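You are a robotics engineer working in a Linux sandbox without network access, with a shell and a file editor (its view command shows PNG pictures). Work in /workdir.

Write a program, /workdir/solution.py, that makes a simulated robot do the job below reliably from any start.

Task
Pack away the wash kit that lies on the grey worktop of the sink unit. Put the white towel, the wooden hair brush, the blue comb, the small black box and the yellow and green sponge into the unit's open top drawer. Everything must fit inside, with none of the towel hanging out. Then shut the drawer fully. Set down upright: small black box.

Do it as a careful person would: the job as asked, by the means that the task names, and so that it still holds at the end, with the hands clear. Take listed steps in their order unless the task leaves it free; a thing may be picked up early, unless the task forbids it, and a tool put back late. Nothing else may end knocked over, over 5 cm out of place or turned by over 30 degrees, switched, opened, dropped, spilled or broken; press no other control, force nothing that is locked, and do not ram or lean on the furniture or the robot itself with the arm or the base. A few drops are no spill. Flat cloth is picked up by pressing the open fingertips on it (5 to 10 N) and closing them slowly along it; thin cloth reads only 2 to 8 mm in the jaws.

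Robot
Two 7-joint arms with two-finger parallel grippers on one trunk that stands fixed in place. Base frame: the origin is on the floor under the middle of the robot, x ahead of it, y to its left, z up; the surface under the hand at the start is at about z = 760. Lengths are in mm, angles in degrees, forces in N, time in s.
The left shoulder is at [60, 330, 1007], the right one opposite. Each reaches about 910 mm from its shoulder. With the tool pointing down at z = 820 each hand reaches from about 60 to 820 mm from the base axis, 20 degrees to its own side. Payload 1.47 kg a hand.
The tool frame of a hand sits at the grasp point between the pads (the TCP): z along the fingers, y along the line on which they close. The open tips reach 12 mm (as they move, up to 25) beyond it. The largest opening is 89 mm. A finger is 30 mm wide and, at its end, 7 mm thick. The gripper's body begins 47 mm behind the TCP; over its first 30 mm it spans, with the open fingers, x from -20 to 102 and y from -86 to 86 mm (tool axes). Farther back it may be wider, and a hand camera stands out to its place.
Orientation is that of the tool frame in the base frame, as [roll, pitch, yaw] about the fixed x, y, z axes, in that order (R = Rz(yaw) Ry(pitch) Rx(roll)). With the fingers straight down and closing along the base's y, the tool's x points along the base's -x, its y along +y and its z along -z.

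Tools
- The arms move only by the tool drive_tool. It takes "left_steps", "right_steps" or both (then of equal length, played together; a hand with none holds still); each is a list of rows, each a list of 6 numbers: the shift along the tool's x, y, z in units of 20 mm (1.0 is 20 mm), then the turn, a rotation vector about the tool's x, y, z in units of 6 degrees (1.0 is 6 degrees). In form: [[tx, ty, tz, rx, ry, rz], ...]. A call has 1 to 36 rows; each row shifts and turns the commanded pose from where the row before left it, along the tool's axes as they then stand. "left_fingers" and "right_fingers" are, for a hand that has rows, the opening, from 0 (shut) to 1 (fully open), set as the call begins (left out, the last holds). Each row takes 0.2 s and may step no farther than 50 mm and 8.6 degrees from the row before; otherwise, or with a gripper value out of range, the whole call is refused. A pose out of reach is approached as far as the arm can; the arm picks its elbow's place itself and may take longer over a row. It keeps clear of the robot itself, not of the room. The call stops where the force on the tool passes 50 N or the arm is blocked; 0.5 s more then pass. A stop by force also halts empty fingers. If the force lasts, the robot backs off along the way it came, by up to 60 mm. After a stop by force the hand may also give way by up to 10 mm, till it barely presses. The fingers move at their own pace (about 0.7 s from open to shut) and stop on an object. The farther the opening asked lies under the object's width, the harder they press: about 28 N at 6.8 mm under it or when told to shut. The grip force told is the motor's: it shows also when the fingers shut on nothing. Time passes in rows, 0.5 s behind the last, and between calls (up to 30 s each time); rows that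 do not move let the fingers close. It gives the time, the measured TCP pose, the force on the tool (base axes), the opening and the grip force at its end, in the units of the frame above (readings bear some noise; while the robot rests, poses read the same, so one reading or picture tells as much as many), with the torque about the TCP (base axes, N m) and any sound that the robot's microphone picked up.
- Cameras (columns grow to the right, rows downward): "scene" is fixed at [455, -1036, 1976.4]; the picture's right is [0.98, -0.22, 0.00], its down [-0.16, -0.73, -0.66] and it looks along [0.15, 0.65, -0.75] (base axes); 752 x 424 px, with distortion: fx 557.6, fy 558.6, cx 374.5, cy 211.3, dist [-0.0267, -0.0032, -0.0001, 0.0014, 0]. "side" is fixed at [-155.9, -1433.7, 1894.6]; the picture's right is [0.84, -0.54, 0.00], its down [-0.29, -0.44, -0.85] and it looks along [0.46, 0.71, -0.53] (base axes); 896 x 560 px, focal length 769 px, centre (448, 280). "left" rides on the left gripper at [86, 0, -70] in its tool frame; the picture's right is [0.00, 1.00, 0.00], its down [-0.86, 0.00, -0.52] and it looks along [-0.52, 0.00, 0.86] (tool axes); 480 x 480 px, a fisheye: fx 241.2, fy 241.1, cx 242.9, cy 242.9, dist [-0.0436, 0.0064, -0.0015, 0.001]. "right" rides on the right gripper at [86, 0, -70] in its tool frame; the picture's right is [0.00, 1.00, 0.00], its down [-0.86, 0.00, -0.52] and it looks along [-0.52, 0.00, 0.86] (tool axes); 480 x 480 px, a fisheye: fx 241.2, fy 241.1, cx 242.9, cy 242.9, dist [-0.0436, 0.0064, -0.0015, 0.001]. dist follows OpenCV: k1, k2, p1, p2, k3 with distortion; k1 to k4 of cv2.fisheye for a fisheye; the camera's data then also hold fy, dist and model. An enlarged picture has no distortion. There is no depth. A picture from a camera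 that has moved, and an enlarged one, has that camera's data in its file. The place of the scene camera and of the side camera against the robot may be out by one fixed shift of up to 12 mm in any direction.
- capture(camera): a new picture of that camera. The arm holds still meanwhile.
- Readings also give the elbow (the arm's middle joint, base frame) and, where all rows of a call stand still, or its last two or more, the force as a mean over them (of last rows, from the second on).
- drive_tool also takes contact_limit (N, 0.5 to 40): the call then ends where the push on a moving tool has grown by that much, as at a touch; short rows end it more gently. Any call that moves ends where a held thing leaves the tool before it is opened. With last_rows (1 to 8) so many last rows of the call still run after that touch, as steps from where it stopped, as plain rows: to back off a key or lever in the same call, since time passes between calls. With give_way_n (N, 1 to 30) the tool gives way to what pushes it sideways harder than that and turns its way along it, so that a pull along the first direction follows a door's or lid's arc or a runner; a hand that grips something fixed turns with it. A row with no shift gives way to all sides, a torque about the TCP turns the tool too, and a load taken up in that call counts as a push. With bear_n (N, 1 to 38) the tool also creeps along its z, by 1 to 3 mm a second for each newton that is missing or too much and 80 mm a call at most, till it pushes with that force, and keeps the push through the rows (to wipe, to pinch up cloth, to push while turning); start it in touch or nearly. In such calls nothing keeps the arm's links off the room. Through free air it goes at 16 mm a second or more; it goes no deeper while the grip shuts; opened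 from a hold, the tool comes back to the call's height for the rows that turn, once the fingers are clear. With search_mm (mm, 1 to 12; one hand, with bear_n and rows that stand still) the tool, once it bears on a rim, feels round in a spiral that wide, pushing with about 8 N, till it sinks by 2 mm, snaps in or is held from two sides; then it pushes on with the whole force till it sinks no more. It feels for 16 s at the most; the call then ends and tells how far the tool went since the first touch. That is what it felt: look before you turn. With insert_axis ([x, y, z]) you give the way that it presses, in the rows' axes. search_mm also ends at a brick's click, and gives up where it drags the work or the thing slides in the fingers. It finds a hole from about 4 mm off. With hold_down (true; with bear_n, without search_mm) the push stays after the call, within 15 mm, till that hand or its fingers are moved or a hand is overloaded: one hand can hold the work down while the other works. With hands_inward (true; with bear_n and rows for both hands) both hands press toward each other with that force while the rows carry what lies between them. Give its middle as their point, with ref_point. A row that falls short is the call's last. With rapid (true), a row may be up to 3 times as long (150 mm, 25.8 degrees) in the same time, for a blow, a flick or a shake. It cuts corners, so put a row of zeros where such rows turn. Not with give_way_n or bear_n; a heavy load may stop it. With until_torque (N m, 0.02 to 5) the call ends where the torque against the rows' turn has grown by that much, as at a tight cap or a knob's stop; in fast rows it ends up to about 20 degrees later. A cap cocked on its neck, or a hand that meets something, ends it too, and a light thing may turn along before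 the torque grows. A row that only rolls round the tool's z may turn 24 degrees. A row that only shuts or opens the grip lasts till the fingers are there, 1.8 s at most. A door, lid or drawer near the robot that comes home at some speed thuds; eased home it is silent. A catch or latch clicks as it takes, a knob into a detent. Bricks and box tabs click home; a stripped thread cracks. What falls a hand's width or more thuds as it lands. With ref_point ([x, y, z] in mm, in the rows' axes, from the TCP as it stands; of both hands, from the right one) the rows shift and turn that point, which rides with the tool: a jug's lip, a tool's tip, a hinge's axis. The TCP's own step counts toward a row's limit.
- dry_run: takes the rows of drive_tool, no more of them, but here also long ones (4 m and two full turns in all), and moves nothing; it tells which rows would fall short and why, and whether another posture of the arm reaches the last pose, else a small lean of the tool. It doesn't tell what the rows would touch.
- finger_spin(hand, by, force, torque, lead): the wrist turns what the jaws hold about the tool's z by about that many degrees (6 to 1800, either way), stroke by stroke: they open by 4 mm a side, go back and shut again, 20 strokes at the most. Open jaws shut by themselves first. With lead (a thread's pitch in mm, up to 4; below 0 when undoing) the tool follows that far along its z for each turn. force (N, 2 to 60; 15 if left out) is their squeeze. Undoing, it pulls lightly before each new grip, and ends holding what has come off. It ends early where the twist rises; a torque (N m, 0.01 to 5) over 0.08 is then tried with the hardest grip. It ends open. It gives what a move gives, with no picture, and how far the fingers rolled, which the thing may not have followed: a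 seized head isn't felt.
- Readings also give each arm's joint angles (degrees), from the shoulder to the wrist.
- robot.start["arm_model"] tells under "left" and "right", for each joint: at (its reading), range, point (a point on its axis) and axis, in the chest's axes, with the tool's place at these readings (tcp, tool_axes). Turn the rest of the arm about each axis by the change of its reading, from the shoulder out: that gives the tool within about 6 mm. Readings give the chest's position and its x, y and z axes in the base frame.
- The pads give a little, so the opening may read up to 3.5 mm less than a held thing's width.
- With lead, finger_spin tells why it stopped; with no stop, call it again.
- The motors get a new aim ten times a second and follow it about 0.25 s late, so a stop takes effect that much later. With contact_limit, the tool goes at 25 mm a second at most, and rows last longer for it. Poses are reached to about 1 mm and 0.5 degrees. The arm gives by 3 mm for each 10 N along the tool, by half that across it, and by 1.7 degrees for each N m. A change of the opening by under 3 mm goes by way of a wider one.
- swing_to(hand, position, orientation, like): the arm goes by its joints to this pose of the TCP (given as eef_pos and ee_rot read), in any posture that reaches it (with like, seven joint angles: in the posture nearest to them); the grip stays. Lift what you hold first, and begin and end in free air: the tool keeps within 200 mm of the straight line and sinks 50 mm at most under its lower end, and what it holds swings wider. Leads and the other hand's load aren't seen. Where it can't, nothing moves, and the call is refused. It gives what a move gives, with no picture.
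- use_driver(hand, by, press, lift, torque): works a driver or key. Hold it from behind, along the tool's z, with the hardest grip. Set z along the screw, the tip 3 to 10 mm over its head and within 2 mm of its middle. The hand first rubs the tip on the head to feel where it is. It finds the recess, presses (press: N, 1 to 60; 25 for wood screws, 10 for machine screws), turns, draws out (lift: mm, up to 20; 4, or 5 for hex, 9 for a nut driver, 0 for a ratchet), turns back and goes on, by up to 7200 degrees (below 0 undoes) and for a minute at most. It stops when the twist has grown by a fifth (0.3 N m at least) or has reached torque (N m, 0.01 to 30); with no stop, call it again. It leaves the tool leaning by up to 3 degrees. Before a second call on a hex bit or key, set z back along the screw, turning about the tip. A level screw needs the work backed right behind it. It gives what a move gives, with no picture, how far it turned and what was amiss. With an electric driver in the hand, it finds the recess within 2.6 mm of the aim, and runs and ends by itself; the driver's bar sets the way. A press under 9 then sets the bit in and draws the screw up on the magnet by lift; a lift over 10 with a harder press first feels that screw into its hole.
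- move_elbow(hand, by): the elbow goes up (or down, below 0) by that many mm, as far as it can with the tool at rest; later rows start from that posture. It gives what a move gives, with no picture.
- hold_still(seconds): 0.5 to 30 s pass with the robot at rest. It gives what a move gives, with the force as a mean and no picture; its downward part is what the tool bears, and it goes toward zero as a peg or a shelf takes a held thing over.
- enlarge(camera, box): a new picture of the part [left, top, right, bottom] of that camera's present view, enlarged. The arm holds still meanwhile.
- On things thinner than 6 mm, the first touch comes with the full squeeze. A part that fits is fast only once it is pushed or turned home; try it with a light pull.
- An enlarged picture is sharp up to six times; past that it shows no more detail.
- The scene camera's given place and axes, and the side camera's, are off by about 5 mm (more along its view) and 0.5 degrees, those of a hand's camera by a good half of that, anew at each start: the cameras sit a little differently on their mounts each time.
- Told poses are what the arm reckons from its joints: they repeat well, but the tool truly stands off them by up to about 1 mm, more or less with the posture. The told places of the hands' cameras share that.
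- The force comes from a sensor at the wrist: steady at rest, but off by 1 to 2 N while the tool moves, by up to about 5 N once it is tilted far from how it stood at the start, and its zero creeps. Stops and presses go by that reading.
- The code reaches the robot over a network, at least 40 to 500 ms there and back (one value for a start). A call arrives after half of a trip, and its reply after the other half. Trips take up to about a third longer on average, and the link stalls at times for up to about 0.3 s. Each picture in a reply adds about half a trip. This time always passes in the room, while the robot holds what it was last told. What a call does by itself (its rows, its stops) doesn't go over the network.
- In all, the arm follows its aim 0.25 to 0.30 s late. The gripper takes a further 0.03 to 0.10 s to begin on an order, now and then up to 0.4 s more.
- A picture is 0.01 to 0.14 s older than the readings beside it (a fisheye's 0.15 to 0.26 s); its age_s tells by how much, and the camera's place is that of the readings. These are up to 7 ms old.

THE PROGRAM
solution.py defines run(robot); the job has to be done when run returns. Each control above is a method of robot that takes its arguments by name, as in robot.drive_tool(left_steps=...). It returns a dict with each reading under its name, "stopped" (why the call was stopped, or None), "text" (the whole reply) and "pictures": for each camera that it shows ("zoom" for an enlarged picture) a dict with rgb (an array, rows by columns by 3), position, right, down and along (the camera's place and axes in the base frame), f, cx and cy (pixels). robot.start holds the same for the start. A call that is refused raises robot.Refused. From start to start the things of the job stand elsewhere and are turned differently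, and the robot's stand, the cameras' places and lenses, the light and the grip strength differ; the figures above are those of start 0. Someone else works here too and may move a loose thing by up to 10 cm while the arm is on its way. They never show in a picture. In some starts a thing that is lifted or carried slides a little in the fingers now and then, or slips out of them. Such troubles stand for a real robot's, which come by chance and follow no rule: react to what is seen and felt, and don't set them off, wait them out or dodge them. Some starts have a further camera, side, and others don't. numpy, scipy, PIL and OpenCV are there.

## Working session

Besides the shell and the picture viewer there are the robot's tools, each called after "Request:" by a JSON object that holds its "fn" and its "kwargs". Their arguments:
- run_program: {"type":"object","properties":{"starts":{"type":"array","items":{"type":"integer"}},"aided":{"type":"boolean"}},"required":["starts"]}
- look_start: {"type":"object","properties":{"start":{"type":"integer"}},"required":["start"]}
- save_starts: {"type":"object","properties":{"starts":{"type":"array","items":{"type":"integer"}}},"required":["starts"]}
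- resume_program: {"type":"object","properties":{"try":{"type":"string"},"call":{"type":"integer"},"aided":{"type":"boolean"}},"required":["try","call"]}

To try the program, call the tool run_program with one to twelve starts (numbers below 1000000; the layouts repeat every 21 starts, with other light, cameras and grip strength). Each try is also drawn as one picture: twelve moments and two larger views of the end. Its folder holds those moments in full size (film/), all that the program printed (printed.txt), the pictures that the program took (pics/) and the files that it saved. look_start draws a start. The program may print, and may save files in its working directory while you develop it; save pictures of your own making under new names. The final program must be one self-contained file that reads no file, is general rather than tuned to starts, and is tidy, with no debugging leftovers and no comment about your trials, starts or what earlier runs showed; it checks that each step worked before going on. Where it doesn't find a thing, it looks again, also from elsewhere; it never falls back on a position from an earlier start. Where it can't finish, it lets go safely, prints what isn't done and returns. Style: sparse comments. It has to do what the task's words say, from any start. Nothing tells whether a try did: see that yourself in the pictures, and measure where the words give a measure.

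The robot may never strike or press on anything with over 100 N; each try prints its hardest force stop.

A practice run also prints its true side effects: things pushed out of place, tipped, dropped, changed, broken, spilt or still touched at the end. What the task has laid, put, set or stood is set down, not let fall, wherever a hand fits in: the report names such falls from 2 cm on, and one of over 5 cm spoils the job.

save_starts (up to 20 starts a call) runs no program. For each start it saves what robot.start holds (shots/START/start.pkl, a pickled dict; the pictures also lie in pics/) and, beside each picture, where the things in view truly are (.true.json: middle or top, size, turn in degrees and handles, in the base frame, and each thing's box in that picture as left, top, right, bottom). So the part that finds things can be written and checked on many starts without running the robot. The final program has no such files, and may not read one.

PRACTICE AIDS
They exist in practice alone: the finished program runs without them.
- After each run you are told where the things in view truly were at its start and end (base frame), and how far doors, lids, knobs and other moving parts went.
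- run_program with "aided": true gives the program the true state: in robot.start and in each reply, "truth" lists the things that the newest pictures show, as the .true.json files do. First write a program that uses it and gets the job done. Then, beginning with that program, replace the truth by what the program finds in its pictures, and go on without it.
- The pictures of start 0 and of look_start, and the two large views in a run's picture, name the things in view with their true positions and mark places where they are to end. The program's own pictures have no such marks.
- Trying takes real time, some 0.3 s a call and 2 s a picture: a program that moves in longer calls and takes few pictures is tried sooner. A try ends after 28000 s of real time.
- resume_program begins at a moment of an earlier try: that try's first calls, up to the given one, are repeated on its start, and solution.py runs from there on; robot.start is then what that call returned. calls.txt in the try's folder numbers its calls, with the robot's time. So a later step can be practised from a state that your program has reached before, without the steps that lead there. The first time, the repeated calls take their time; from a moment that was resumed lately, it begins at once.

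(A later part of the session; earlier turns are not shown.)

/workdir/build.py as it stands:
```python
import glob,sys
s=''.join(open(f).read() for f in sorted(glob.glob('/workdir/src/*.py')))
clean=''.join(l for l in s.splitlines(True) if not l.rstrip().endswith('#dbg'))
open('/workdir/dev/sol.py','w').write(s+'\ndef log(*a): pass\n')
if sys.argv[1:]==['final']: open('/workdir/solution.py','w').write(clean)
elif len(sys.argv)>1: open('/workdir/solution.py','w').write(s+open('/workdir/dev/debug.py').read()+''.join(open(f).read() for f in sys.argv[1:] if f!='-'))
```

```bash
cd /workdir; python3 build.py final; wc solution.py; sed -n 1,345p solution.py
```

```text
  1865  12202 101463 solution.py
"""Pack the wash kit into the open top drawer of the sink unit and shut the drawer.

Work is done in the unit's frame: the origin lies on the floor under the worktop's front
edge, in line with the drawer's middle; u points into the unit, v to its left, z up.
A pose is (u, v, z, yaw, tilt, roll): the camera side of the hand faces `yaw`, and `tilt`
swings the fingers from straight down toward that side.
"""
import contextlib
import functools
import heapq
import itertools
from dataclasses import dataclass, field, replace

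import cv2
import numpy as np
from scipy import fft, ndimage
from scipy.optimize import least_squares, minimize
from scipy.spatial import cKDTree
from scipy.spatial.transform import Rotation

# The sink unit. Along u, the drawer's parts are given for the shut drawer.
TOP, TOP_UNDER, TOP_RIGHT, TOP_LEFT, TOP_BACK = 910.0, 872.0, -219.0, 1100.0, 635.0
SINK_RIM, SINK_BOWL = (91.0, 363.0), (128.5, 398.0, 497.0, 865.0)
FLOOR, WALL_TOP, WALL_IN, WALL_OUT = 760.0, 835.0, 155.0, 168.0
PANEL_OUT, PANEL_IN, PANEL_TOP, PANEL_HALF = 41.4, 59.5, 866.0, 198.5
INNER_FRONT, INNER_BACK, PULL_USUAL, PULL_MAX = 72.0, 558.0, 350.0, 480.0
BAR_U, BAR_Z, BAR_HALF, BAR_RADIUS = 4.4, 796.0, 98.0, 6.0
JUG_HEIGHT, JUG_FOOT, JUG_RIM, JUG_HANDLE = 145.0, 49.5, 60.5, 102.0

SHOULDER = {"left": (60.0, 330.0, 1007.0), "right": (60.0, -330.0, 1007.0)}
UPPER_ARM, FOREARM, WRIST_BACK, WRIST_ASIDE = 298.0, 351.0, 247.0, 76.0
REACH_MIN, REACH_MAX = 215.0, 638.0
OPEN = 88.8
CAMERA_PLACE, CAMERA_LEAN = np.array([86.0, 0.0, -70.0]), 31.0
CAMERA_AXES = np.array([[0, 1, 0], [-0.857, 0, -0.516], [-0.516, 0, 0.857]])


def tip_reach(width):
    """How far the fingertips stand beyond the TCP at this opening."""
    return float(np.interp(width, [0, 14, 27, 40, 53, 71, OPEN], [25.2, 25.5, 25.2, 24.3, 22.5, 18.5, 12.4]))


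def wrap(angle, period=360.0):
    return (angle + period / 2) % period - period / 2


def heading(angle):
    return np.array([np.cos(np.radians(angle)), np.sin(np.radians(angle))])


def bearing(vector):
    vector = np.asarray(vector)
    return np.degrees(np.arctan2(vector[..., 1], vector[..., 0]))


def turn_z(angle):
    c, s = heading(angle)
    return np.array([[c, -s, 0], [s, c, 0], [0, 0, 1.0]])


def corners(low, high):
    return np.array(list(itertools.product(*zip(low, high))), float)


def tool_axes(poses):
    yaw, tilt, roll = np.moveaxis(np.asarray(poses, float)[..., 3:6], -1, 0)
    return Rotation.from_euler("ZYX", np.stack([yaw, -tilt, roll + 180], -1), degrees=True).as_matrix()


def raised(pose, by):
    return np.asarray(pose, float) + [0, 0, by, 0, 0, 0]


class Trouble(Exception):
    """A step did not go as planned."""


class View:
    """A picture with its camera, placed in the base frame or, by `placed`, in the unit's."""

    def __init__(self, picture, hand=None, width=OPEN):
        self.rgb = np.asarray(picture["rgb"])[..., :3].astype(np.float32)
        self.origin = np.array(picture["position"], float)
        self.axes = np.array([picture["right"], picture["down"], picture["along"]], float)
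        self.focal = np.array([picture["f"], picture.get("fy", picture["f"])], float)
        self.centre = np.array([picture["cx"], picture["cy"]], float)
        self.model = picture.get("model")
        self.dist = np.array(picture.get("dist", np.zeros(5)), float)
        self.hand = hand
        self.size = self.rgb.shape[1::-1]
        self.log = np.log(self.rgb.mean(2) + 10)
        self.clear = np.ones(self.log.shape, bool)
        if self.model == "fisheye":
            rows, cols = np.indices(self.log.shape)
            self.clear = np.hypot(cols - self.centre[0], rows - self.centre[1]) < 1.04 * self.focal[0]
        if hand:
            self.clear &= ~self._own_hand(width)

    def _own_hand(self, width):
        tool = CAMERA_AXES.T @ self.axes
        tip, half = tip_reach(width), width / 2
        parts = [corners((-30, -54, -100), (30, 54, -44))]
        for side in (-1, 1):
            parts.append(corners((-17, side * (half - 1), tip - 43), (17, side * (half + 14), tip + 1)))
            parts.append(np.vstack([corners((-16, side * (half - 1), tip - 52), (16, side * (half + 15), tip - 36)),
                                    corners((-16, side * 5, -70), (16, side * (half * 0.8 + 54), -44))]))
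        mask = np.zeros(self.log.shape, np.uint8)
        steps = np.linspace(0, 1, 5)[:, None, None, None]
        for part in parts:
            points = (part[:, None] * steps + part[None] * (1 - steps)).reshape(-1, 3)
            points = self.origin + (points - CAMERA_PLACE) @ tool
            points = points[(points - self.origin) @ self.axes[2] > 3]
            cv2.fillConvexPoly(mask, cv2.convexHull(np.int32(self.project(points).clip(-9e3, 9e3))), 1)
        grow = 2 * int(self.focal[0] / 45) + 1
        return cv2.dilate(mask, np.ones((grow, grow), np.uint8)) > 0

    def placed(self, unit):
        view = object.__new__(View)
        view.__dict__.update(self.__dict__)
        origin, axes = self.origin, self.axes
        if self.hand:
            error = unit.mounts[self.hand]
            origin = origin + error[:3] @ axes
            axes = Rotation.from_rotvec(error[3:], degrees=True).as_matrix() @ axes
        view.origin, view.axes = unit.point(origin), axes @ turn_z(unit.yaw)
        return view

    def project(self, points):
        x, y, z = np.moveaxis((np.asarray(points, float) - self.origin) @ self.axes.T, -1, 0)
        k = self.dist
        if self.model == "fisheye":
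            r = np.hypot(x, y) + 1e-9
            angle = np.arctan2(r, z)
            t = np.minimum(angle, 1.5) ** 2
            gain = angle * (1 + t * (k[0] + t * (k[1] + t * (k[2] + t * k[3])))) / r
            a, b = x * gain, y * gain
        else:
            a, b = x / np.maximum(z, 1e-3), y / np.maximum(z, 1e-3)
            t = np.minimum(a * a + b * b, 2.0)
            gain = 1 + t * (k[0] + t * (k[1] + t * k[4]))
            a, b = (a * gain + 2 * k[2] * a * b + k[3] * (t + 2 * np.minimum(a * a, 2)),
                    b * gain + 2 * k[3] * a * b + k[2] * (t + 2 * np.minimum(b * b, 2)))
        return np.stack([a, b], -1) * self.focal + self.centre

    def rays(self, pixels):
        pixels = np.asarray(pixels, float)
        flat = ((pixels - self.centre) / self.focal).reshape(-1, 1, 2)
        if self.model == "fisheye":
            flat = cv2.fisheye.undistortPoints(flat, np.eye(3), self.dist[:4])
        elif self.model:
            flat = cv2.undistortPoints(flat, np.eye(3), self.dist)
        rays = np.c_[flat.reshape(-1, 2), np.ones(len(flat))] @ self.axes
        return (rays / np.linalg.norm(rays, axis=1)[:, None]).reshape(pixels.shape[:-1] + (3,))

    def on_plane(self, rays, z):
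        return self.origin + rays * ((z - self.origin[2]) / np.minimum(rays[..., 2:], -1e-3))

    def sample(self, image, pixels):
        at = [pixels[..., 1].clip(-9, 9e3), pixels[..., 0].clip(-9, 9e3)]
        return ndimage.map_coordinates(np.asarray(image, np.float32), at, order=1)

    def shows(self, pixels):
        return self.sample(self.clear, pixels) > 0.99


def plane_grid(us, vs, z):
    u, v = np.meshgrid(us, vs, indexing="ij")
    return np.stack([u, v, np.full(u.shape, float(z))], -1)


def hidden(origin, points, boxes):
    """Whether any of the boxes (low, high) lies between the origin and each point."""
    way = points - origin
    way = np.where(np.abs(way) < 1e-6, 1e-6, way)
    result = np.zeros(points.shape[:-1], bool)
    for low, high in boxes:
        a, b = (np.add(low, 1) - origin) / way, (np.add(high, -1) - origin) / way
        enter, leave = np.minimum(a, b).max(-1), np.maximum(a, b).min(-1)
        result |= (enter < leave) & (enter < 1) & (leave > 0)
    return result


@dataclass
class Unit:
    """Where the sink unit stands, how far its drawer is out, and the hand cameras' mounting errors."""
    x: float
    y: float
    yaw: float
    pull: float
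    mounts: dict = field(default_factory=lambda: {hand: np.zeros(6) for hand in SHOULDER})

    def point(self, base_point):
        return (np.asarray(base_point, float) - [self.x, self.y, 0]) @ turn_z(self.yaw)

    def shifted(self, by):
        """The unit that much farther back, with the drawer's front where it was."""
        x, y = [self.x, self.y] + by * heading(self.yaw)
        return replace(self, x=x, y=y, pull=self.pull + by)

    def worktop(self):
        return [((0, TOP_RIGHT, TOP_UNDER), (TOP_BACK, TOP_LEFT, TOP))]

    def drawer(self):
        out = self.pull
        front, back = PANEL_IN - out, INNER_BACK - out
        return [((PANEL_OUT - out, -PANEL_HALF, 690), (front, PANEL_HALF, PANEL_TOP)),
                ((front, -WALL_OUT, 730), (INNER_FRONT - out, WALL_OUT, WALL_TOP)),
                ((front, WALL_IN, 730), (back, WALL_OUT, WALL_TOP)),
                ((front, -WALL_OUT, 730), (back, -WALL_IN, WALL_TOP)),
                ((BAR_U - BAR_RADIUS - out, -BAR_HALF, BAR_Z - BAR_RADIUS),
                 (BAR_U + BAR_RADIUS - out, BAR_HALF, BAR_Z + BAR_RADIUS))]

    def support(self, place):
        """The height of the surface under this place, or None over the sink or the room's floor."""
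        u, v = place[:2]
        if 0 <= u <= TOP_BACK and TOP_RIGHT <= v <= TOP_LEFT:
            in_bowl = SINK_BOWL[0] < u < SINK_BOWL[2] and SINK_BOWL[1] < v < SINK_BOWL[3]
            return None if in_bowl else TOP
        return FLOOR if INNER_FRONT - self.pull < u < 0 and abs(v) < WALL_IN else None


def unit_edges(pull, spacing, from_front=False):
    """Points on the unit's edges: place, axis across the edge, side that is brighter (0: either), part of the drawer."""
    reach = max(INNER_FRONT + 25 - pull, -30)
    lines = [((PANEL_OUT - pull, -190), (PANEL_OUT - pull, 190), PANEL_TOP, 1, 1),
             ((PANEL_IN - pull, -190), (PANEL_IN - pull, 190), PANEL_TOP, -1, 1),
             ((INNER_FRONT - pull, -140), (INNER_FRONT - pull, 140), WALL_TOP, -1, 1),
             ((0, TOP_RIGHT + 15), (0, 600), TOP_UNDER if from_front else TOP, 0, 0),
             ((15, TOP_RIGHT), (550, TOP_RIGHT), TOP, 0, 0),
             ((SINK_BOWL[0], 450), (SINK_BOWL[0], 800), TOP, -1, 0),
             ((175, SINK_BOWL[1]), (450, SINK_BOWL[1]), TOP, -1, 0)]
    for v, bright in ((-WALL_OUT, 1), (-WALL_IN, -1), (WALL_IN, 1), (WALL_OUT, -1)):
        lines.append(((min(INNER_FRONT + 15 - pull, reach - 60), v), (reach, v), WALL_TOP, bright, 0))
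    rows = []
    for start, end, z, bright, moves in lines:
        count = int(np.hypot(*np.subtract(end, start)) / spacing) + 2
        rows += [(*p, z, int(start[1] == end[1]), bright, moves) for p in np.linspace(start, end, count)]
    rows = np.array(rows)
    return rows[:, :3], rows[:, 3].astype(int), rows[:, 4], rows[:, 5]


def unit_guesses(views, pull=PULL_USUAL, cell=6.0, count=4):
    """The best matches of the unit's edges to the pictures, over all places in reach and all turns."""
    half, border = int(1000 / cell), int(1000 / cell)
    axis = np.arange(-half - border, half + border + 1) * cell
    points, across, bright, _ = unit_edges(pull, 30)
    slopes = []
    for view in views:
        smooth, maps = ndimage.gaussian_filter(view.log, 0.6), {}
        for z in set(points[:, 2]):
            pixels = view.project(plane_grid(axis, axis, z))
            shown = ndimage.binary_erosion(view.shows(pixels), iterations=2)
            slope = np.array(np.gradient(ndimage.gaussian_filter(view.sample(smooth, pixels), 0.7))) * shown
            maps[z] = np.float32(slope / (np.hypot(*slope) + 0.03))
        slopes.append(maps)
    best, best_yaw = np.full((2 * half + 1,) * 2, -np.inf), np.zeros((2 * half + 1,) * 2)
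    for yaw in np.arange(-180, 180, 2.0):
        turn = np.float32(turn_z(yaw))
        cells = np.round((points @ turn.T)[:, :2] / cell).astype(int) + border
        total = 0
        for view, maps in zip(views, slopes):
            score, cache = np.zeros(best.shape, np.float32), {}
            for (i, j), z, k, sign in zip(cells, points[:, 2], across, bright):
                if (z, k, sign) not in cache:
                    along = maps[z][0] * turn[0, k] + maps[z][1] * turn[1, k]
                    cache[z, k, sign] = along * np.float32(sign) if sign else np.abs(along) * np.float32(0.6)
                score += cache[z, k, sign][i:i + 2 * half + 1, j:j + 2 * half + 1]
            slack = 3 if view.hand else 7
            total = total + cv2.dilate(score, np.ones((slack, slack), np.uint8))
        best_yaw[total > best] = yaw
        best = np.maximum(best, total)
    guesses = []
    for _ in range(count):
        i, j = np.unravel_index(np.argmax(best), best.shape)
        guesses.append(Unit((i - half) * cell, (j - half) * cell, best_yaw[i, j], pull))
        best[max(i - 4, 0):i + 5, max(j - 4, 0):j + 5] = -np.inf
    return guesses


def match_edges(view, unit, span):
    """Look across each edge of the unit for the sharpest step within `span` mm."""
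    points, across, bright, moves = unit_edges(unit.pull, 14, view.origin[0] < 0)
    pixels = view.project(points)
    tangent = view.project(points + np.eye(3)[1 - across]) - pixels
    tangent /= np.linalg.norm(tangent, axis=1)[:, None] + 1e-9
    normal = tangent[:, ::-1] * [1, -1]
    scale = np.sum((view.project(points + np.eye(3)[across]) - pixels) * normal, 1)
    normal *= np.sign(scale)[:, None]
    offsets = np.linspace(-1, 1, 25) * np.maximum(span * np.abs(scale), 1.5)[:, None]
    line = pixels[:, None] + offsets[..., None] * normal[:, None]
    smooth = ndimage.gaussian_filter(view.log, 0.6)
    step = sum(sign * view.sample(smooth, line + (sign * 0.7 * normal + shift * tangent)[:, None])
               for sign in (-1, 1) for shift in (-2, 0, 2)) / 3
    step = np.where(bright[:, None] == 0, np.abs(step), step * bright[:, None])
    peak = step.argmax(1)
    seen = view.shows(line).all(1) & ~hidden(view.origin, points, unit.worktop() + unit.drawer()[:4])
    seen &= np.abs(scale) > 0.12
    good = seen & (step.max(1) > 0.04) & (peak > 0) & (peak < 24)
    return points[good], moves[good], line[good, peak[good]], normal[good], int(seen.sum())


def fit_unit(views, unit, spans=(14, 8, 5, 4)):
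    """Refine the unit on hand camera pictures; also gives the edge points that agree."""
    def unpack(p):
        return Unit(*p[:4], {"left": p[4:10], "right": p[10:16]})

    values = np.r_[unit.x, unit.y, unit.yaw, unit.pull, unit.mounts["left"], unit.mounts["right"]]
    prior = np.r_[values[:4], np.zeros(12)]
    spread = np.r_[100, 100, 20, 60, np.tile([1.5] * 3 + [0.2] * 3, 2)]
    for span in spans:
        start = unpack(values.copy())
        matches = [match_edges(view.placed(start), start, span) for view in views]

        def misses(p):
            trial = unpack(p)
            return np.concatenate([np.sum((view.placed(trial).project(points - np.outer(moves, [trial.pull - start.pull, 0, 0]))
                                           - found) * normal, 1) for view, (points, moves, found, normal, _) in zip(views, matches)])

        for scale in (span / 4, span / 6, span / 9):
            weights = 1 / np.hypot(1, misses(values) / scale)
            values = least_squares(lambda p: np.r_[misses(p) * weights, (p - prior) / spread], values, x_scale=spread, max_nfev=3).x
    agree = int(np.sum(np.abs(misses(values)) < 0.8))
    return unpack(values.copy()), agree, agree / max(sum(m[4] for m in matches), 1)


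def drawer_pull(view, unit, span):
    """How far the drawer is out: the known value, unless the picture clearly shows its front elsewhere within `span`."""
    points, _, bright, moves = unit_edges(0, 10)
    points, bright = points[moves > 0], bright[moves > 0]
    shifts = np.arange(-span, span + 1.0)
    lines = points - np.outer(unit.pull + shifts, [1, 0, 0])[:, None]
    inner, outer = (view.project(lines + [side, 0, 0]) for side in (1.5, -1.5))
    seen = view.shows(inner) & view.shows(outer) & ~hidden(view.origin, lines, unit.worktop())
    seen &= ~hidden(view.origin + [unit.pull, 0, 0], points, unit.shifted(-unit.pull).drawer()[:4]) & (lines[..., 0] < -10)
    step = ((view.sample(view.log, inner) - view.sample(view.log, outer)) * bright).clip(-0.1, 0.1) * seen
    score = ndimage.gaussian_filter1d(step.sum(1), 1.0) * ((unit.pull + shifts) < PULL_MAX)
    best = np.argmax(score)
    clear = score[best] > max(0.07 * seen[best].sum(), 4.5) and score[np.abs(shifts) < 6].max() < 0.6 * score[best]
    return unit.pull + shifts[best] * clear


SIZES = {"brush": (92.0, 49.0, 37.0), "comb": (175.0, 40.0, 4.0), "box": (34.0, 30.0, 40.0), "sponge": (90.0, 60.0, 32.0)}
ROUNDING = {"brush": 21.0, "comb": 2.0, "box": 1.0, "sponge": 8.0}
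BRISTLES, WOOD, HANDLE_LENGTH, HANDLE_WIDTH = 15.0, 25.0, 92.0, 16.0
```

```bash
cd /workdir; sed -n 346,790p solution.py
```

```text
@dataclass
class Thing:
    """A rigid thing. For the brush, place and size are its head's, and the handle points against `yaw`."""
    name: str
    place: np.ndarray
    yaw: float
    base: float
    size: tuple
    error: float = 0.0

    @property
    def in_drawer(self):
        return bool(self.base < TOP - 30)

    @property
    def stands(self):
        """Whether it has its usual height; the box may still be upside down."""
        return self.size[2] == SIZES[self.name][2]

    @property
    def overhangs(self):
        """Whether one end juts out over the drawer, far enough for the fingers."""
        along, across = np.abs(heading(self.yaw))
        return not self.in_drawer and abs(self.place[1]) < WALL_IN - 15 and self.place[0] + 24 + 40 * across < 72 * along

    def moved(self, place, yaw, base):
        return Thing(self.name, np.array(place, float), yaw, base, self.size)

    def world(self, points):
        return points @ turn_z(self.yaw).T + [*self.place, self.base]

    def blocks(self):
        half = np.array(self.size) / 2
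        blocks = [((0, 0, half[2]), half, min(ROUNDING[self.name], half[1]))]
        if self.name == "brush":
            blocks.append(((-half[0] - HANDLE_LENGTH / 2, 0, half[2]), (HANDLE_LENGTH / 2, HANDLE_WIDTH / 2, half[2]), 0))
        return [(*self.world(np.array(centre)), *half, self.yaw, radius) for centre, half, radius in blocks]

    def rim(self, z, inset=0.0):
        """Points round the main part at this height, in the thing's own axes."""
        radius = min(ROUNDING[self.name], self.size[1] / 2)
        arcs = [(np.array(self.size[:2]) / 2 - radius) * np.sign(heading(q + 45)) + (radius - inset) * heading(q + a)
                for q in (0, 90, 180, 270) for a in (0, 22, 45, 68, 90)]
        return np.c_[arcs, np.full(len(arcs), z)]

    def coloured_part(self):
        length, _, height = self.size
        if self.name != "brush":
            return np.vstack([self.rim(0), self.rim(height)])
        if self.stands:
            return np.vstack([self.rim(BRISTLES + 2), self.rim(height - 6), self.rim(height, 6)])
        wood = replace(self, size=(length, WOOD, height))
        return np.vstack([wood.rim(0, 6), wood.rim(12), wood.rim(height - 12), wood.rim(height, 6)])

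    def footprint(self):
        """Points that cover the thing as seen from above, in its own axes."""
        half = np.array(self.size[:2]) / 2
        points = plane_grid(*[np.linspace(-h, h, int(h / 11) + 2) for h in half], 0).reshape(-1, 3)
        if self.name == "brush":
            handle = plane_grid(-half[0] - np.linspace(15, HANDLE_LENGTH, 5), [-HANDLE_WIDTH / 2, HANDLE_WIDTH / 2], 0)
            points = np.vstack([points, handle.reshape(-1, 3)])
        return points


class Colours:
    """White-balanced colour ratios of a picture, and the pixels that look at the worktop or into the drawer."""

    def __init__(self, view, unit):
        self.view, self.unit = view, unit
        rgb = np.log(cv2.GaussianBlur(view.rgb, (0, 0), 0.7) + 6)
        self.bright = rgb.mean(2)
        self.rays = view.rays(np.stack(np.indices(view.log.shape)[::-1], -1))
        top, rim = view.on_plane(self.rays, TOP + 15), view.on_plane(self.rays, WALL_TOP)
        on_top = (top[..., 0] > -25) & (top[..., 0] < TOP_BACK) & (top[..., 1] > TOP_RIGHT - 25) & (top[..., 1] < 470)
        inside = (rim[..., 0] > INNER_FRONT - unit.pull - 25) & (top[..., 0] < 0) & (np.abs(rim[..., 1]) < WALL_OUT + 15)
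        self.area = (on_top | inside | (view.origin[2] < TOP + 25)) & view.clear
        grey = self.area & (self.bright > np.log(45))
        rgb -= np.median((rgb - self.bright[..., None])[grey], 0) if grey.any() else 0
        self.red, self.green, self.blue = np.moveaxis(rgb, -1, 0)
        self.tint = rgb.max(2) - rgb.min(2)

    def mask(self, name, darkness=0.55):
        red, green, blue = self.red, self.green, self.blue
        if name == "comb":
            mask = (blue - red > 0.24) & (blue - green > 0.1)
        elif name == "brush":
            mask = (red - green > 0.22) & (red - blue > 0.36)
        elif name == "sponge":
            mask = (green - blue > 0.2) & (green - red > 0.2) | (green - blue > 0.4) & (red - green < 0.27)
        else:
            level = cv2.resize(np.uint8(np.exp(self.bright).clip(0, 255)), None, fx=0.25, fy=0.25)
            span = 2 * int(self.view.focal[0] / 14) + 1
            level = cv2.morphologyEx(cv2.medianBlur(level, 3), cv2.MORPH_CLOSE, np.ones((span, span), np.uint8))
            level = cv2.resize(cv2.blur(level, (5, 5)), self.view.size)
            mask = (np.exp(self.bright) < darkness * level) & (self.tint < 0.35)
        mask = np.uint8(mask & self.area & (self.bright > np.log(14) if name != "box" else True))
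        if name == "box":
            return cv2.morphologyEx(mask, cv2.MORPH_OPEN, np.ones((3, 3), np.uint8))
        mask = cv2.morphologyEx(mask, cv2.MORPH_CLOSE, np.ones((5, 5), np.uint8))
        return cv2.morphologyEx(mask, cv2.MORPH_OPEN, np.ones((3, 3), np.uint8))

    def covered(self, thing, grow):
        mask = np.zeros(self.bright.shape, np.uint8)
        for u, v, z, *half, yaw, _ in thing.blocks():
            half = np.array(half) + grow
            points = plane_grid(np.linspace(-1, 1, 5), [-1, 1], 0).reshape(-1, 3)
            points = np.vstack([points + [0, 0, 1], points - [0, 0, 1]]) * half @ turn_z(yaw).T + [u, v, z]
            cv2.fillConvexPoly(mask, cv2.convexHull(np.int32(self.view.project(points).clip(-9e3, 9e3))), 1)
        return mask > 0

    def confirms(self, thing):
        """Whether the thing still shows where it is expected."""
        if thing.name == "box":
            seen = self._match_box(thing.world(np.array([0, 0, 20])) - self.view.origin, [thing.size])
            if seen and seen.error < 5:
                return np.linalg.norm(seen.place - thing.place) < 9
        half = np.array(thing.size[:2]) / 2 - 7
        pixels = self.view.project(thing.world(plane_grid(*[np.linspace(-h, h, 9) for h in half], 0.75 * thing.size[2])))
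        shown = self.view.shows(pixels)
        return shown.sum() < 10 or self.view.sample(self.mask(thing.name), pixels)[shown].mean() > 0.6

    def find(self, name, known):
        """The best fit of the thing's shape to a blob of its colour, or None."""
        if name == "box":
            fits = self._box_fits(known.get("box"), [thing for thing in known.values() if thing.name != "box"])
        else:
            cut = cv2.dilate(np.uint8(~self.area), np.ones((5, 5), np.uint8), borderValue=1) > 0
            fits = [self._fit(name, outline, cut) for outline in outlines(self.mask(name))]
        return min((fit for fit in fits if fit and fit.error < 6), key=lambda fit: fit.error, default=None)

    def _box_fits(self, last, others):
        """Fits to the dark patches of about the box's size, and at its last place."""
        bare, ways = np.ones(self.bright.shape, bool), []
        for other in others:
            bare &= ~self.covered(other, 1)
        for darkness in (0.55, 0.45, 0.35):
            blobs = [self.rays[outline[:, 1], outline[:, 0]] for outline in outlines(self.mask("box", darkness) & bare)]
            ways += [rays.mean(0) for rays in blobs if 12 < self._spread(rays) < 55
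                     and all(self._spread(np.array([rays.mean(0), way])) > 6 for way in ways)]
        ways += [last.world(np.array([0, 0, 20])) - self.view.origin] if last else []
        usual = last.size if last and last.error < 1.5 else SIZES["box"]
        shapes, blocks = sorted(resting_shapes("box"), key=lambda shape: shape != usual), [part for other in others for part in other.blocks()]
        return [fit for way in ways if (fit := self._match_box(way, shapes))
                and (fit.error < 3 or gaps(fit.world(np.array([[0, 0, 2.0]])), blocks)[0] > 10)]

    def _spread(self, rays):
        return np.linalg.norm(rays - rays.mean(0), axis=1).max() * np.linalg.norm(self._facing(rays.mean(0), 20)[2] - self.view.origin)

    def _facing(self, way, height):
        """The surface that this line of sight meets, the point at that height over it, and two axes across the line."""
        ahead = way / np.linalg.norm(way)
        base = TOP if self.view.origin[2] > TOP + height and self.view.on_plane(ahead, TOP + height)[0] > -12 else FLOOR
        side = np.cross(ahead, self.view.axes[1])
        side /= np.linalg.norm(side)
        return ahead, base, self.view.on_plane(ahead, base + height), np.array([side, np.cross(ahead, side)])

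    def _match_box(self, way, shapes, cell=0.8, half=75):
        """Lay the box's outline on the sharp steps round this line of sight; in doubt, the first shape wins."""
        view = self.view
        ahead, base, middle, plane = self._facing(way, 20)
        distance = np.linalg.norm(middle - view.origin)
        pixel = distance / view.focal[0]
        pixels = view.project(middle + plane_grid(*[np.arange(-half, half + 1) * cell] * 2, 0)[..., :2] @ plane)
        if ahead[2] > -0.4 or not view.shows(pixels[half, half][None])[0]:
            return None
        light = view.sample(ndimage.gaussian_filter(view.log, max(0.4 * cell / pixel, 0.4)), pixels)
        slope = np.stack([ndimage.gaussian_filter(light, max(0.4 * pixel / cell, 0.7), order=k) for k in ((1, 0), (0, 1))], -1)
        shown = np.float32(view.shows(pixels))
        slope *= shown[..., None] / np.hypot(np.linalg.norm(slope, axis=-1), 0.06 * cell / max(pixel, cell))[..., None]

        def edges(shape, u, v, yaw):
            """Points and normals, edge by edge, of the outline and of the top's other edges; which are the outline's, and the top's."""
            rays = corners(np.multiply(shape, (-0.5, -0.5, 0)), np.multiply(shape, (0.5, 0.5, 1))) @ turn_z(yaw).T + [u, v, base] - view.origin
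            flat = np.float32(rays @ plane.T / (rays @ ahead)[:, None] * distance / cell + half)
            hull = cv2.convexHull(flat, returnPoints=False)[:, 0].tolist()
            pairs = list(zip(hull, hull[1:] + hull[:1]))
            pairs = np.array(pairs + [pair for pair in ((1, 3), (3, 7), (7, 5), (5, 1)) if pair not in pairs and pair[::-1] not in pairs])
            sides, outer = flat[pairs[:, 1]] - flat[pairs[:, 0]], np.arange(len(pairs)) < len(hull)
            points = flat[pairs[:, 0]] + sides * np.linspace(0.04, 0.96, 24)[:, None, None]
            return points, sides[:, ::-1] * [1, -1] / np.linalg.norm(sides[outer], axis=1).sum(), outer, (pairs % 2).all(1)

        def misfit(p, shape, inner_weight=1):
            points, normals, outer, top = edges(shape, *p)
            *steps, seen = (ndimage.map_coordinates(layer, points.T, order=1).mean(1) for layer in (slope[..., 0], slope[..., 1], shown))
            match = np.sum(np.transpose(steps) * normals, 1)
            match = np.where(top, np.maximum(match, -np.where(outer, 0.8, 1) * match), match)  # the glossy top may mirror a lamp
            return 1 - match @ np.where(outer, 1, inner_weight) / (0.25 + 0.75 * seen[outer] @ np.linalg.norm(normals[outer], axis=1))

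        fits = []
        for shape in shapes:
            starts = []
            for yaw in range(0, 180, 6):
                points, normals, outer, _ = edges(shape, *middle[:2], yaw)
                stencil = np.zeros((2 * half - 59, 2 * half - 59, 2), np.float32)
                np.add.at(stencil, tuple(np.round(points[:, outer] - 30).astype(int).clip(0, len(stencil) - 1).T), normals[outer, None])
                _, score, _, (col, row) = cv2.minMaxLoc(cv2.matchTemplate(np.float32(slope), stencil, cv2.TM_CCORR))
                place = view.on_plane(middle + (np.array([row, col]) - 30) * cell @ plane - view.origin, middle[2])
                starts.append((score, *place[:2], yaw))
            for _, *start in sorted(starts)[-3:]:
                simplex = np.vstack([start, start + np.diag([1.0, 1.0, 3.0])])
                fit = minimize(misfit, start, (shape,), "Nelder-Mead", options={"initial_simplex": simplex, "xatol": 0.1, "fatol": 1e-3})
                blur = 0.6 * pixel + (0.4 + 0.6 * pixel) * (shape != shapes[0])
                fits.append((blur + 10 * fit.fun, Thing("box", fit.x[:2], fit.x[2], base, shape, blur + 10 * misfit(fit.x, shape, 0))))
        best = min(fits, key=lambda fit: fit[0])[1]
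        points, _, outer, _ = edges(best.size, *best.place, best.yaw)
        points = points[:, outer].reshape(-1, 2)
        inner, outer = ((points.mean(0) + (points - points.mean(0)) * k).T for k in (0.75, 1.4))
        around = ndimage.map_coordinates(light, outer, order=1)[ndimage.map_coordinates(shown, outer, order=1) > 0.9]
        dark = len(around) and np.percentile(around, 30) - np.percentile(ndimage.map_coordinates(light, inner, order=1), 15) > 0.3
        body = view.project(best.world(plane_grid([-8, 0, 8], [-8, 0, 8], best.size[2])))
        colour = np.median(view.sample(self.blue - self.red, body))
        return best if dark and abs(colour) < 0.18 and self._rests(best, base) else None

    def _rests(self, thing, base):
        return self.unit.support((min(thing.place[0], -1) if base == FLOOR else thing.place[0], thing.place[1])) == base

    def _fit(self, name, outline, cut):
        view, size = self.view, SIZES[name]
        rays = self.rays[outline[:, 1], outline[:, 0]]
        is_cut = cut[outline[:, 1], outline[:, 0]]
        ahead, base, middle, plane = self._facing(rays.mean(0), size[2] / 2)
        distance = np.linalg.norm(middle - view.origin)
        ways = np.array([heading(a) for a in range(0, 360, 10)])

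        def flat(vectors):
            return vectors @ plane.T / (vectors @ ahead)[:, None] * distance

        seen = flat(rays)
        area = cv2.contourArea(np.float32(seen))
        usual = size[0] * size[1] * -ahead[2] + size[2] * np.sqrt(size[0] * size[1] * (1 - ahead[2] ** 2))
        if not 0.25 * usual < area < 1.9 * usual or ahead[2] > -0.4:
            return None
        extent = seen @ ways.T
        open_ended = ((extent > extent.max(0) - 1.0) & is_cut[:, None]).mean(0) > 0.3 * (extent > extent.max(0) - 1.0).mean(0)
        extent = extent.max(0)
        angle = cv2.minAreaRect(np.float32(view.on_plane(rays, middle[2])[:, :2]))[2]
        pixel, fits = distance / view.focal[0], []
        for shape in resting_shapes(name):
            points = Thing(name, middle[:2], 0.0, base, shape).coloured_part()

            def misses(p):
                world = points @ turn_z(p[2]).T + [p[0], p[1], base + p[4]]
                miss = (flat(world - view.origin) @ ways.T).max(0) + p[3] - extent
                play = 4 if base == FLOOR and (p[4] >= 0 or name == "comb") else 0.2
                return np.r_[np.where(open_ended, np.minimum(miss, 0), miss), p[3] / pixel, p[4] / play, (p[:2] - middle[:2]) / 200]

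            for yaw in (angle, angle + 90):
                fit = least_squares(misses, [*middle[:2], yaw, 0, 0], loss="soft_l1", max_nfev=25)
                error = np.sqrt(np.mean(fit.fun[:len(ways)] ** 2)) + 0.6 * pixel + 4 * open_ended.mean() + 0.3 * abs(fit.x[3])
                fits.append(Thing(name, fit.x[:2], fit.x[2], base, shape, error))
        best = min(fits, key=lambda fit: fit.error + (0 if fit.stands else 1.2 if name == "brush" else 0.15))
        if not self._rests(best, base):
            return None
        if name == "brush":
            self._aim_handle(best)
        return best

    def _aim_handle(self, brush):
        """Turn the brush so that its dark handle lies behind the head."""
        along = -brush.size[0] / 2 - np.linspace(10, HANDLE_LENGTH - 8, 14)
        strips = plane_grid(along, [-17, -3, 0, 3, 17], brush.size[2] - (8 if brush.stands else 22))
        scores = {}
        for yaw in brush.yaw + np.r_[np.arange(-14, 15), np.arange(166, 195)]:
            pixels = self.view.project(brush.moved(brush.place, yaw, brush.base).world(strips))
            light = self.view.sample(self.bright, pixels)
            dark = (light[:, [0, 4]].mean(1) - light[:, 1:4].mean(1)) * self.view.shows(pixels).all(1)
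            scores[yaw] = dark.clip(-0.3, 1.2).mean()
        yaw = max(scores, key=scores.get)
        if scores[yaw] > 0.15:
            brush.yaw = yaw
        else:
            brush.error += 2.5


def outlines(mask):
    contours = cv2.findContours(mask, cv2.RETR_EXTERNAL, cv2.CHAIN_APPROX_NONE)[0]
    return [contour[:, 0] for contour in sorted(contours, key=cv2.contourArea)[-8:] if len(contour) > 12]


def resting_shapes(name):
    a, b, c = SIZES[name]
    return [(a, b, c), *{"box": [(c, a, b), (c, b, a)], "sponge": [(a, c, b)], "brush": [(a, WOOD + 2 * BRISTLES, b)], "comb": []}[name]]


def jug_outline_match(scene, grid, band):
    """For each place of the clear jug, how much greener the picture is inside its outline, where it is about as bright."""
    view = scene.view
    green, bright = (cv2.GaussianBlur(layer, (0, 0), 1.2) for layer in (scene.green - scene.red, scene.bright))
    usable = ndimage.binary_erosion(view.clear & (scene.tint < 0.16) & (scene.bright > np.log(45)), iterations=3)
    towards, flare = view.origin - grid, (JUG_RIM - JUG_FOOT) / JUG_HEIGHT
    tangent = np.arccos(((JUG_FOOT + flare * towards[..., 2]) / np.linalg.norm(towards[..., :2], axis=-1)).clip(-1, 1))
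    total = 0
    for height, share in [(h, s) for h in range(10, 136, 25) for s in (-1, 1)] + [(0, s) for s in (-0.6, -0.3, 0, 0.3, 0.6)]:
        way = np.radians(bearing(towards)) + share * tangent
        way = np.stack([np.cos(way), np.sin(way), 0 * way], -1)
        inner, outer = (view.project(grid + [0, 0, height] + way * (JUG_FOOT + flare * height + d)) for d in (-band, band))
        greener, brighter = (view.sample(layer, inner) - view.sample(layer, outer) for layer in (green, bright))
        counts = (view.sample(usable, inner) > 0.99) & (view.sample(usable, outer) > 0.99) & (brighter > -0.3) & (brighter < 0.08)
        total = total + greener.clip(-0.05, 0.05) * counts
    return ndimage.gaussian_filter(total, 1)


def find_jug(scenes):
    grid = plane_grid(np.arange(60, TOP_BACK - 45, 8.0), np.arange(TOP_RIGHT + 50, 400, 8.0), TOP)
    for band, pictures in ((13, scenes), (4, [scene for scene in scenes if scene.view.hand])):
        total = sum(jug_outline_match(scene, grid, band) for scene in pictures)
        place = grid[np.unravel_index(np.argmax(total), total.shape)][:2]
        grid = plane_grid(*(place[:, None] + np.arange(-20, 21, 2)), TOP)
    return place


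LETTERING = {"end": (-5.2, 5.2, 13.4, 18.8), "papers": (-9.8, 9.8, 4.6, 10.0)}
LABEL_CELL = 0.2


@functools.cache
def lettering():
    """The words on the box's label, as ink over a sheet that spans -11 to 11 mm across and 21 to 3 mm in height."""
    sheet = np.zeros((int(18 / LABEL_CELL), int(22 / LABEL_CELL)), np.float32)
    for word, (left, right, low, high) in LETTERING.items():
        ink = cv2.putText(np.zeros((160, 420), np.uint8), word, (10, 110), cv2.FONT_HERSHEY_SIMPLEX, 3, 255, 5)
        x, y, width, height = cv2.boundingRect(ink)
        left, right, top, bottom = (round(d / LABEL_CELL) for d in (left + 11, right + 11, 21 - high, 21 - low))
        sheet[top:bottom, left:right] = cv2.resize(ink[y:y + height, x:x + width], (right - left, bottom - top), interpolation=cv2.INTER_AREA)
    return strokes(-sheet)


def strokes(image):
    return np.float32(ndimage.gaussian_filter(image, (2.0, 1.3)) - ndimage.gaussian_filter(image, (6, 4)))


def box_axis(box, k):
    """The direction, up to its sign, of the box's own k-th axis: through the label, across it, or from foot to top."""
    return turn_z(box.yaw)[:, box.size.index(SIZES["box"][k])]


def read_label(view, box, side):
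    """Where the box's top points, if the face on this side (1 or -1) shows the label's words; else None."""
    scores = np.zeros(2)
    for k, turn in itertools.product((0, 1), (-4, -2, 0, 2, 4)):
        trial = replace(box, yaw=box.yaw + turn)
        normal, up = side * box_axis(trial, 0), (1 - 2 * k) * box_axis(trial, 2)
        face = plane_grid(np.arange(8, -24, -LABEL_CELL), np.arange(-15, 15, LABEL_CELL), SIZES["box"][0] / 2)
        pixels = view.project(box.world(np.array([0, 0, box.size[2] / 2])) + face @ [up, np.cross(up, normal), normal])
        if view.shows(pixels).all():
            detail = strokes(view.sample(view.log, pixels))
            limit = 2.5 * np.median(np.abs(detail))
            scores[k] = max(scores[k], cv2.matchTemplate(detail.clip(-limit, limit), lettering(), cv2.TM_CCOEFF_NORMED).max())
    return (1 - 2 * scores.argmax()) * box_axis(box, 2) if scores.max() > max(0.3, scores.min() + 0.1) else None


def largest_part(mask):
    labels, count = ndimage.label(mask)
    return labels == 1 + np.argmax(np.bincount(labels.ravel())[1:]) if count else mask


def towel_on_worktop(scene, strict=0.72, cell=3.0):
    """Points of the worktop that the towel covers: a patch that is bright once soft shadows and sheen are taken out."""
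    view = scene.view
    grid = plane_grid(np.arange(8, TOP_BACK - 25, cell), np.arange(TOP_RIGHT + 5, SINK_RIM[1] - 5, cell), TOP + 3)
    pixels = view.project(grid)
    shown = view.shows(pixels)
    if shown.mean() < 0.1:
        return np.zeros((0, 2))
    nearest = ndimage.distance_transform_edt(~shown, return_distances=False, return_indices=True)
    light = ndimage.median_filter(view.sample(scene.bright, pixels)[tuple(nearest)], 5)
    slopes = [np.diff(light, axis=k, append=np.take(light, [-1], k)) for k in (0, 1)]
    steep = np.hypot(*[ndimage.gaussian_filter(s, 1.0) for s in slopes])
    sharp = ndimage.binary_dilation(steep > 0.025)
    source = sum(np.diff(s * sharp, axis=k, prepend=0) for k, s in enumerate(slopes))
    waves = [2 * np.cos(np.pi * np.arange(n) / n) - 2 for n in light.shape]
    albedo = fft.idctn(fft.dctn(source) / (waves[0][:, None] + waves[1] - 1e-5))
    albedo -= np.percentile(albedo[shown], 30)
    bright = ndimage.binary_opening(shown & (albedo > 0.15) & (view.sample(scene.tint, pixels) < 0.15), iterations=2)
    if not bright.any():
        return np.zeros((0, 2))
    bright = ndimage.binary_closing(bright & (albedo > strict * np.percentile(albedo[bright], 60)), iterations=2)
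    patch = largest_part(ndimage.binary_opening(ndimage.binary_fill_holes(bright), iterations=3))
    border = patch & ndimage.binary_dilation(~patch) & ndimage.binary_erosion(shown, iterations=3)
    edged = ndimage.binary_dilation(steep > 0.03, iterations=2)
    real = patch.sum() * cell ** 2 > 2500 and border.any() and edged[border].mean() > 0.62
    return grid[patch & real][:, :2]


def cloth_signs(scene):
    """Maps of warm tint (unknown where overexposed), of thin dark creases, and of brightness."""
    light = ndimage.gaussian_filter(scene.view.log, 1.3)
    burnt = ndimage.maximum_filter(ndimage.gaussian_filter(scene.view.rgb.max(2), 1.5), 5) > 246
    return np.where(burnt, np.nan, ndimage.gaussian_filter(scene.red - scene.blue, 2.0)), ndimage.grey_closing(light, 13) - light, light


def towel_in_drawer(scene, empty, things, cell=3.0):
    """Points of the drawer's floor that the towel covers, and whether it lies over the rim, going by the empty drawer's picture."""
    unit = scene.unit
    front = INNER_FRONT - unit.pull
    us, vs = np.arange(front, -12, cell), np.arange(-WALL_IN, WALL_IN, cell)
    warm, creases, light = cloth_signs(empty)
    layers = ((scene, cloth_signs(scene)), (empty, (warm, ndimage.maximum_filter(creases, 9), light)))

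    def signs(points):
        values, shown = [], True
        for s, maps in layers:
            pixels = s.view.project(points + [unit.pull - s.unit.pull, 0, 0])
            shown = shown & s.view.shows(pixels) & ~hidden(s.view.origin, points, unit.worktop() + unit.drawer())
            values.append(np.array([s.view.sample(layer, pixels) for layer in maps]))
        return *values, shown

    walls = np.vstack([*plane_grid(us, [-WALL_IN, WALL_IN], WALL_TOP - 23), *plane_grid([front], vs, WALL_TOP - 23)])
    now, before, shown = signs(walls)
    tints = (now - before)[0, shown & np.isfinite(now + before)[0]]
    cast = np.median(tints) if len(tints) else np.nan
    grid = plane_grid(np.arange(front + 4, 60, cell), np.arange(-WALL_IN + 4, WALL_IN - 3, cell), FLOOR + 2)
    now, before, shown = signs(grid)
    if shown.mean() < 0.2:
        raise Trouble("the drawer is hidden")
    shown &= gaps(grid, [part for thing in things for part in thing.blocks()]) > 14
    warmer, creased, _ = now - before
    marks = ndimage.binary_opening(shown & (warmer - cast > 0.018), iterations=2) | shown & (creased > 0.025)
    patch = ndimage.binary_fill_holes(ndimage.binary_closing(np.pad(marks, 4), iterations=4))[4:-4, 4:-4]
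    patch = largest_part(ndimage.binary_opening(patch, iterations=2))
    if patch.sum() * cell ** 2 < 600:
        return np.zeros((0, 2)), False
    heap = grid[patch][:, :2]
    rims = [plane_grid(us, [side * (WALL_OUT - 6), side * (WALL_OUT + 5)], WALL_TOP + 2).swapaxes(0, 1) for side in (-1, 1)]
    over = False
    for rim in [*rims, plane_grid([front - 6, front + 4], vs, WALL_TOP + 2)]:
        (warm, _, light), (was_warm, _, was_light), shown = signs(rim)
        step, was_step = light[0] - light[1], was_light[0] - was_light[1]
        edge_gone = shown[1] & (was_step > 0.2) & (np.abs(step) < 0.4 * was_step)
        near = shown[0] & (cKDTree(heap).query(rim[0, :, :2])[0] < 70)
        over |= np.sum(near & (edge_gone | (warm[0] - was_warm[0] - cast > 0.02))) * cell > 22
    return heap, over


@functools.cache
def hand_spheres(width):
    """The gripper as spheres (x, y, z, radius) in tool axes: the fingers, and all the rest."""
    tip, half = tip_reach(width), width / 2
    knuckle = np.array([np.interp(width, [0, 30, 58, OPEN], values) for values in ([45, 60, 70, 79], [-42, -46, -54, -68])])
    fingers, rest = [], []
    for side in (-1, 1):
        fingers += [(x, side * (half + 3.5), tip - d, 3.5) for x in (-12.5, 0, 12.5) for d in (3.5, 12, 21, 30, 39)]
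        fingers += [(0, side * (half + 6), tip - d, 7.5) for d in (14, 22, 30)]
        joint = np.array([half + 7, tip - 45])
```

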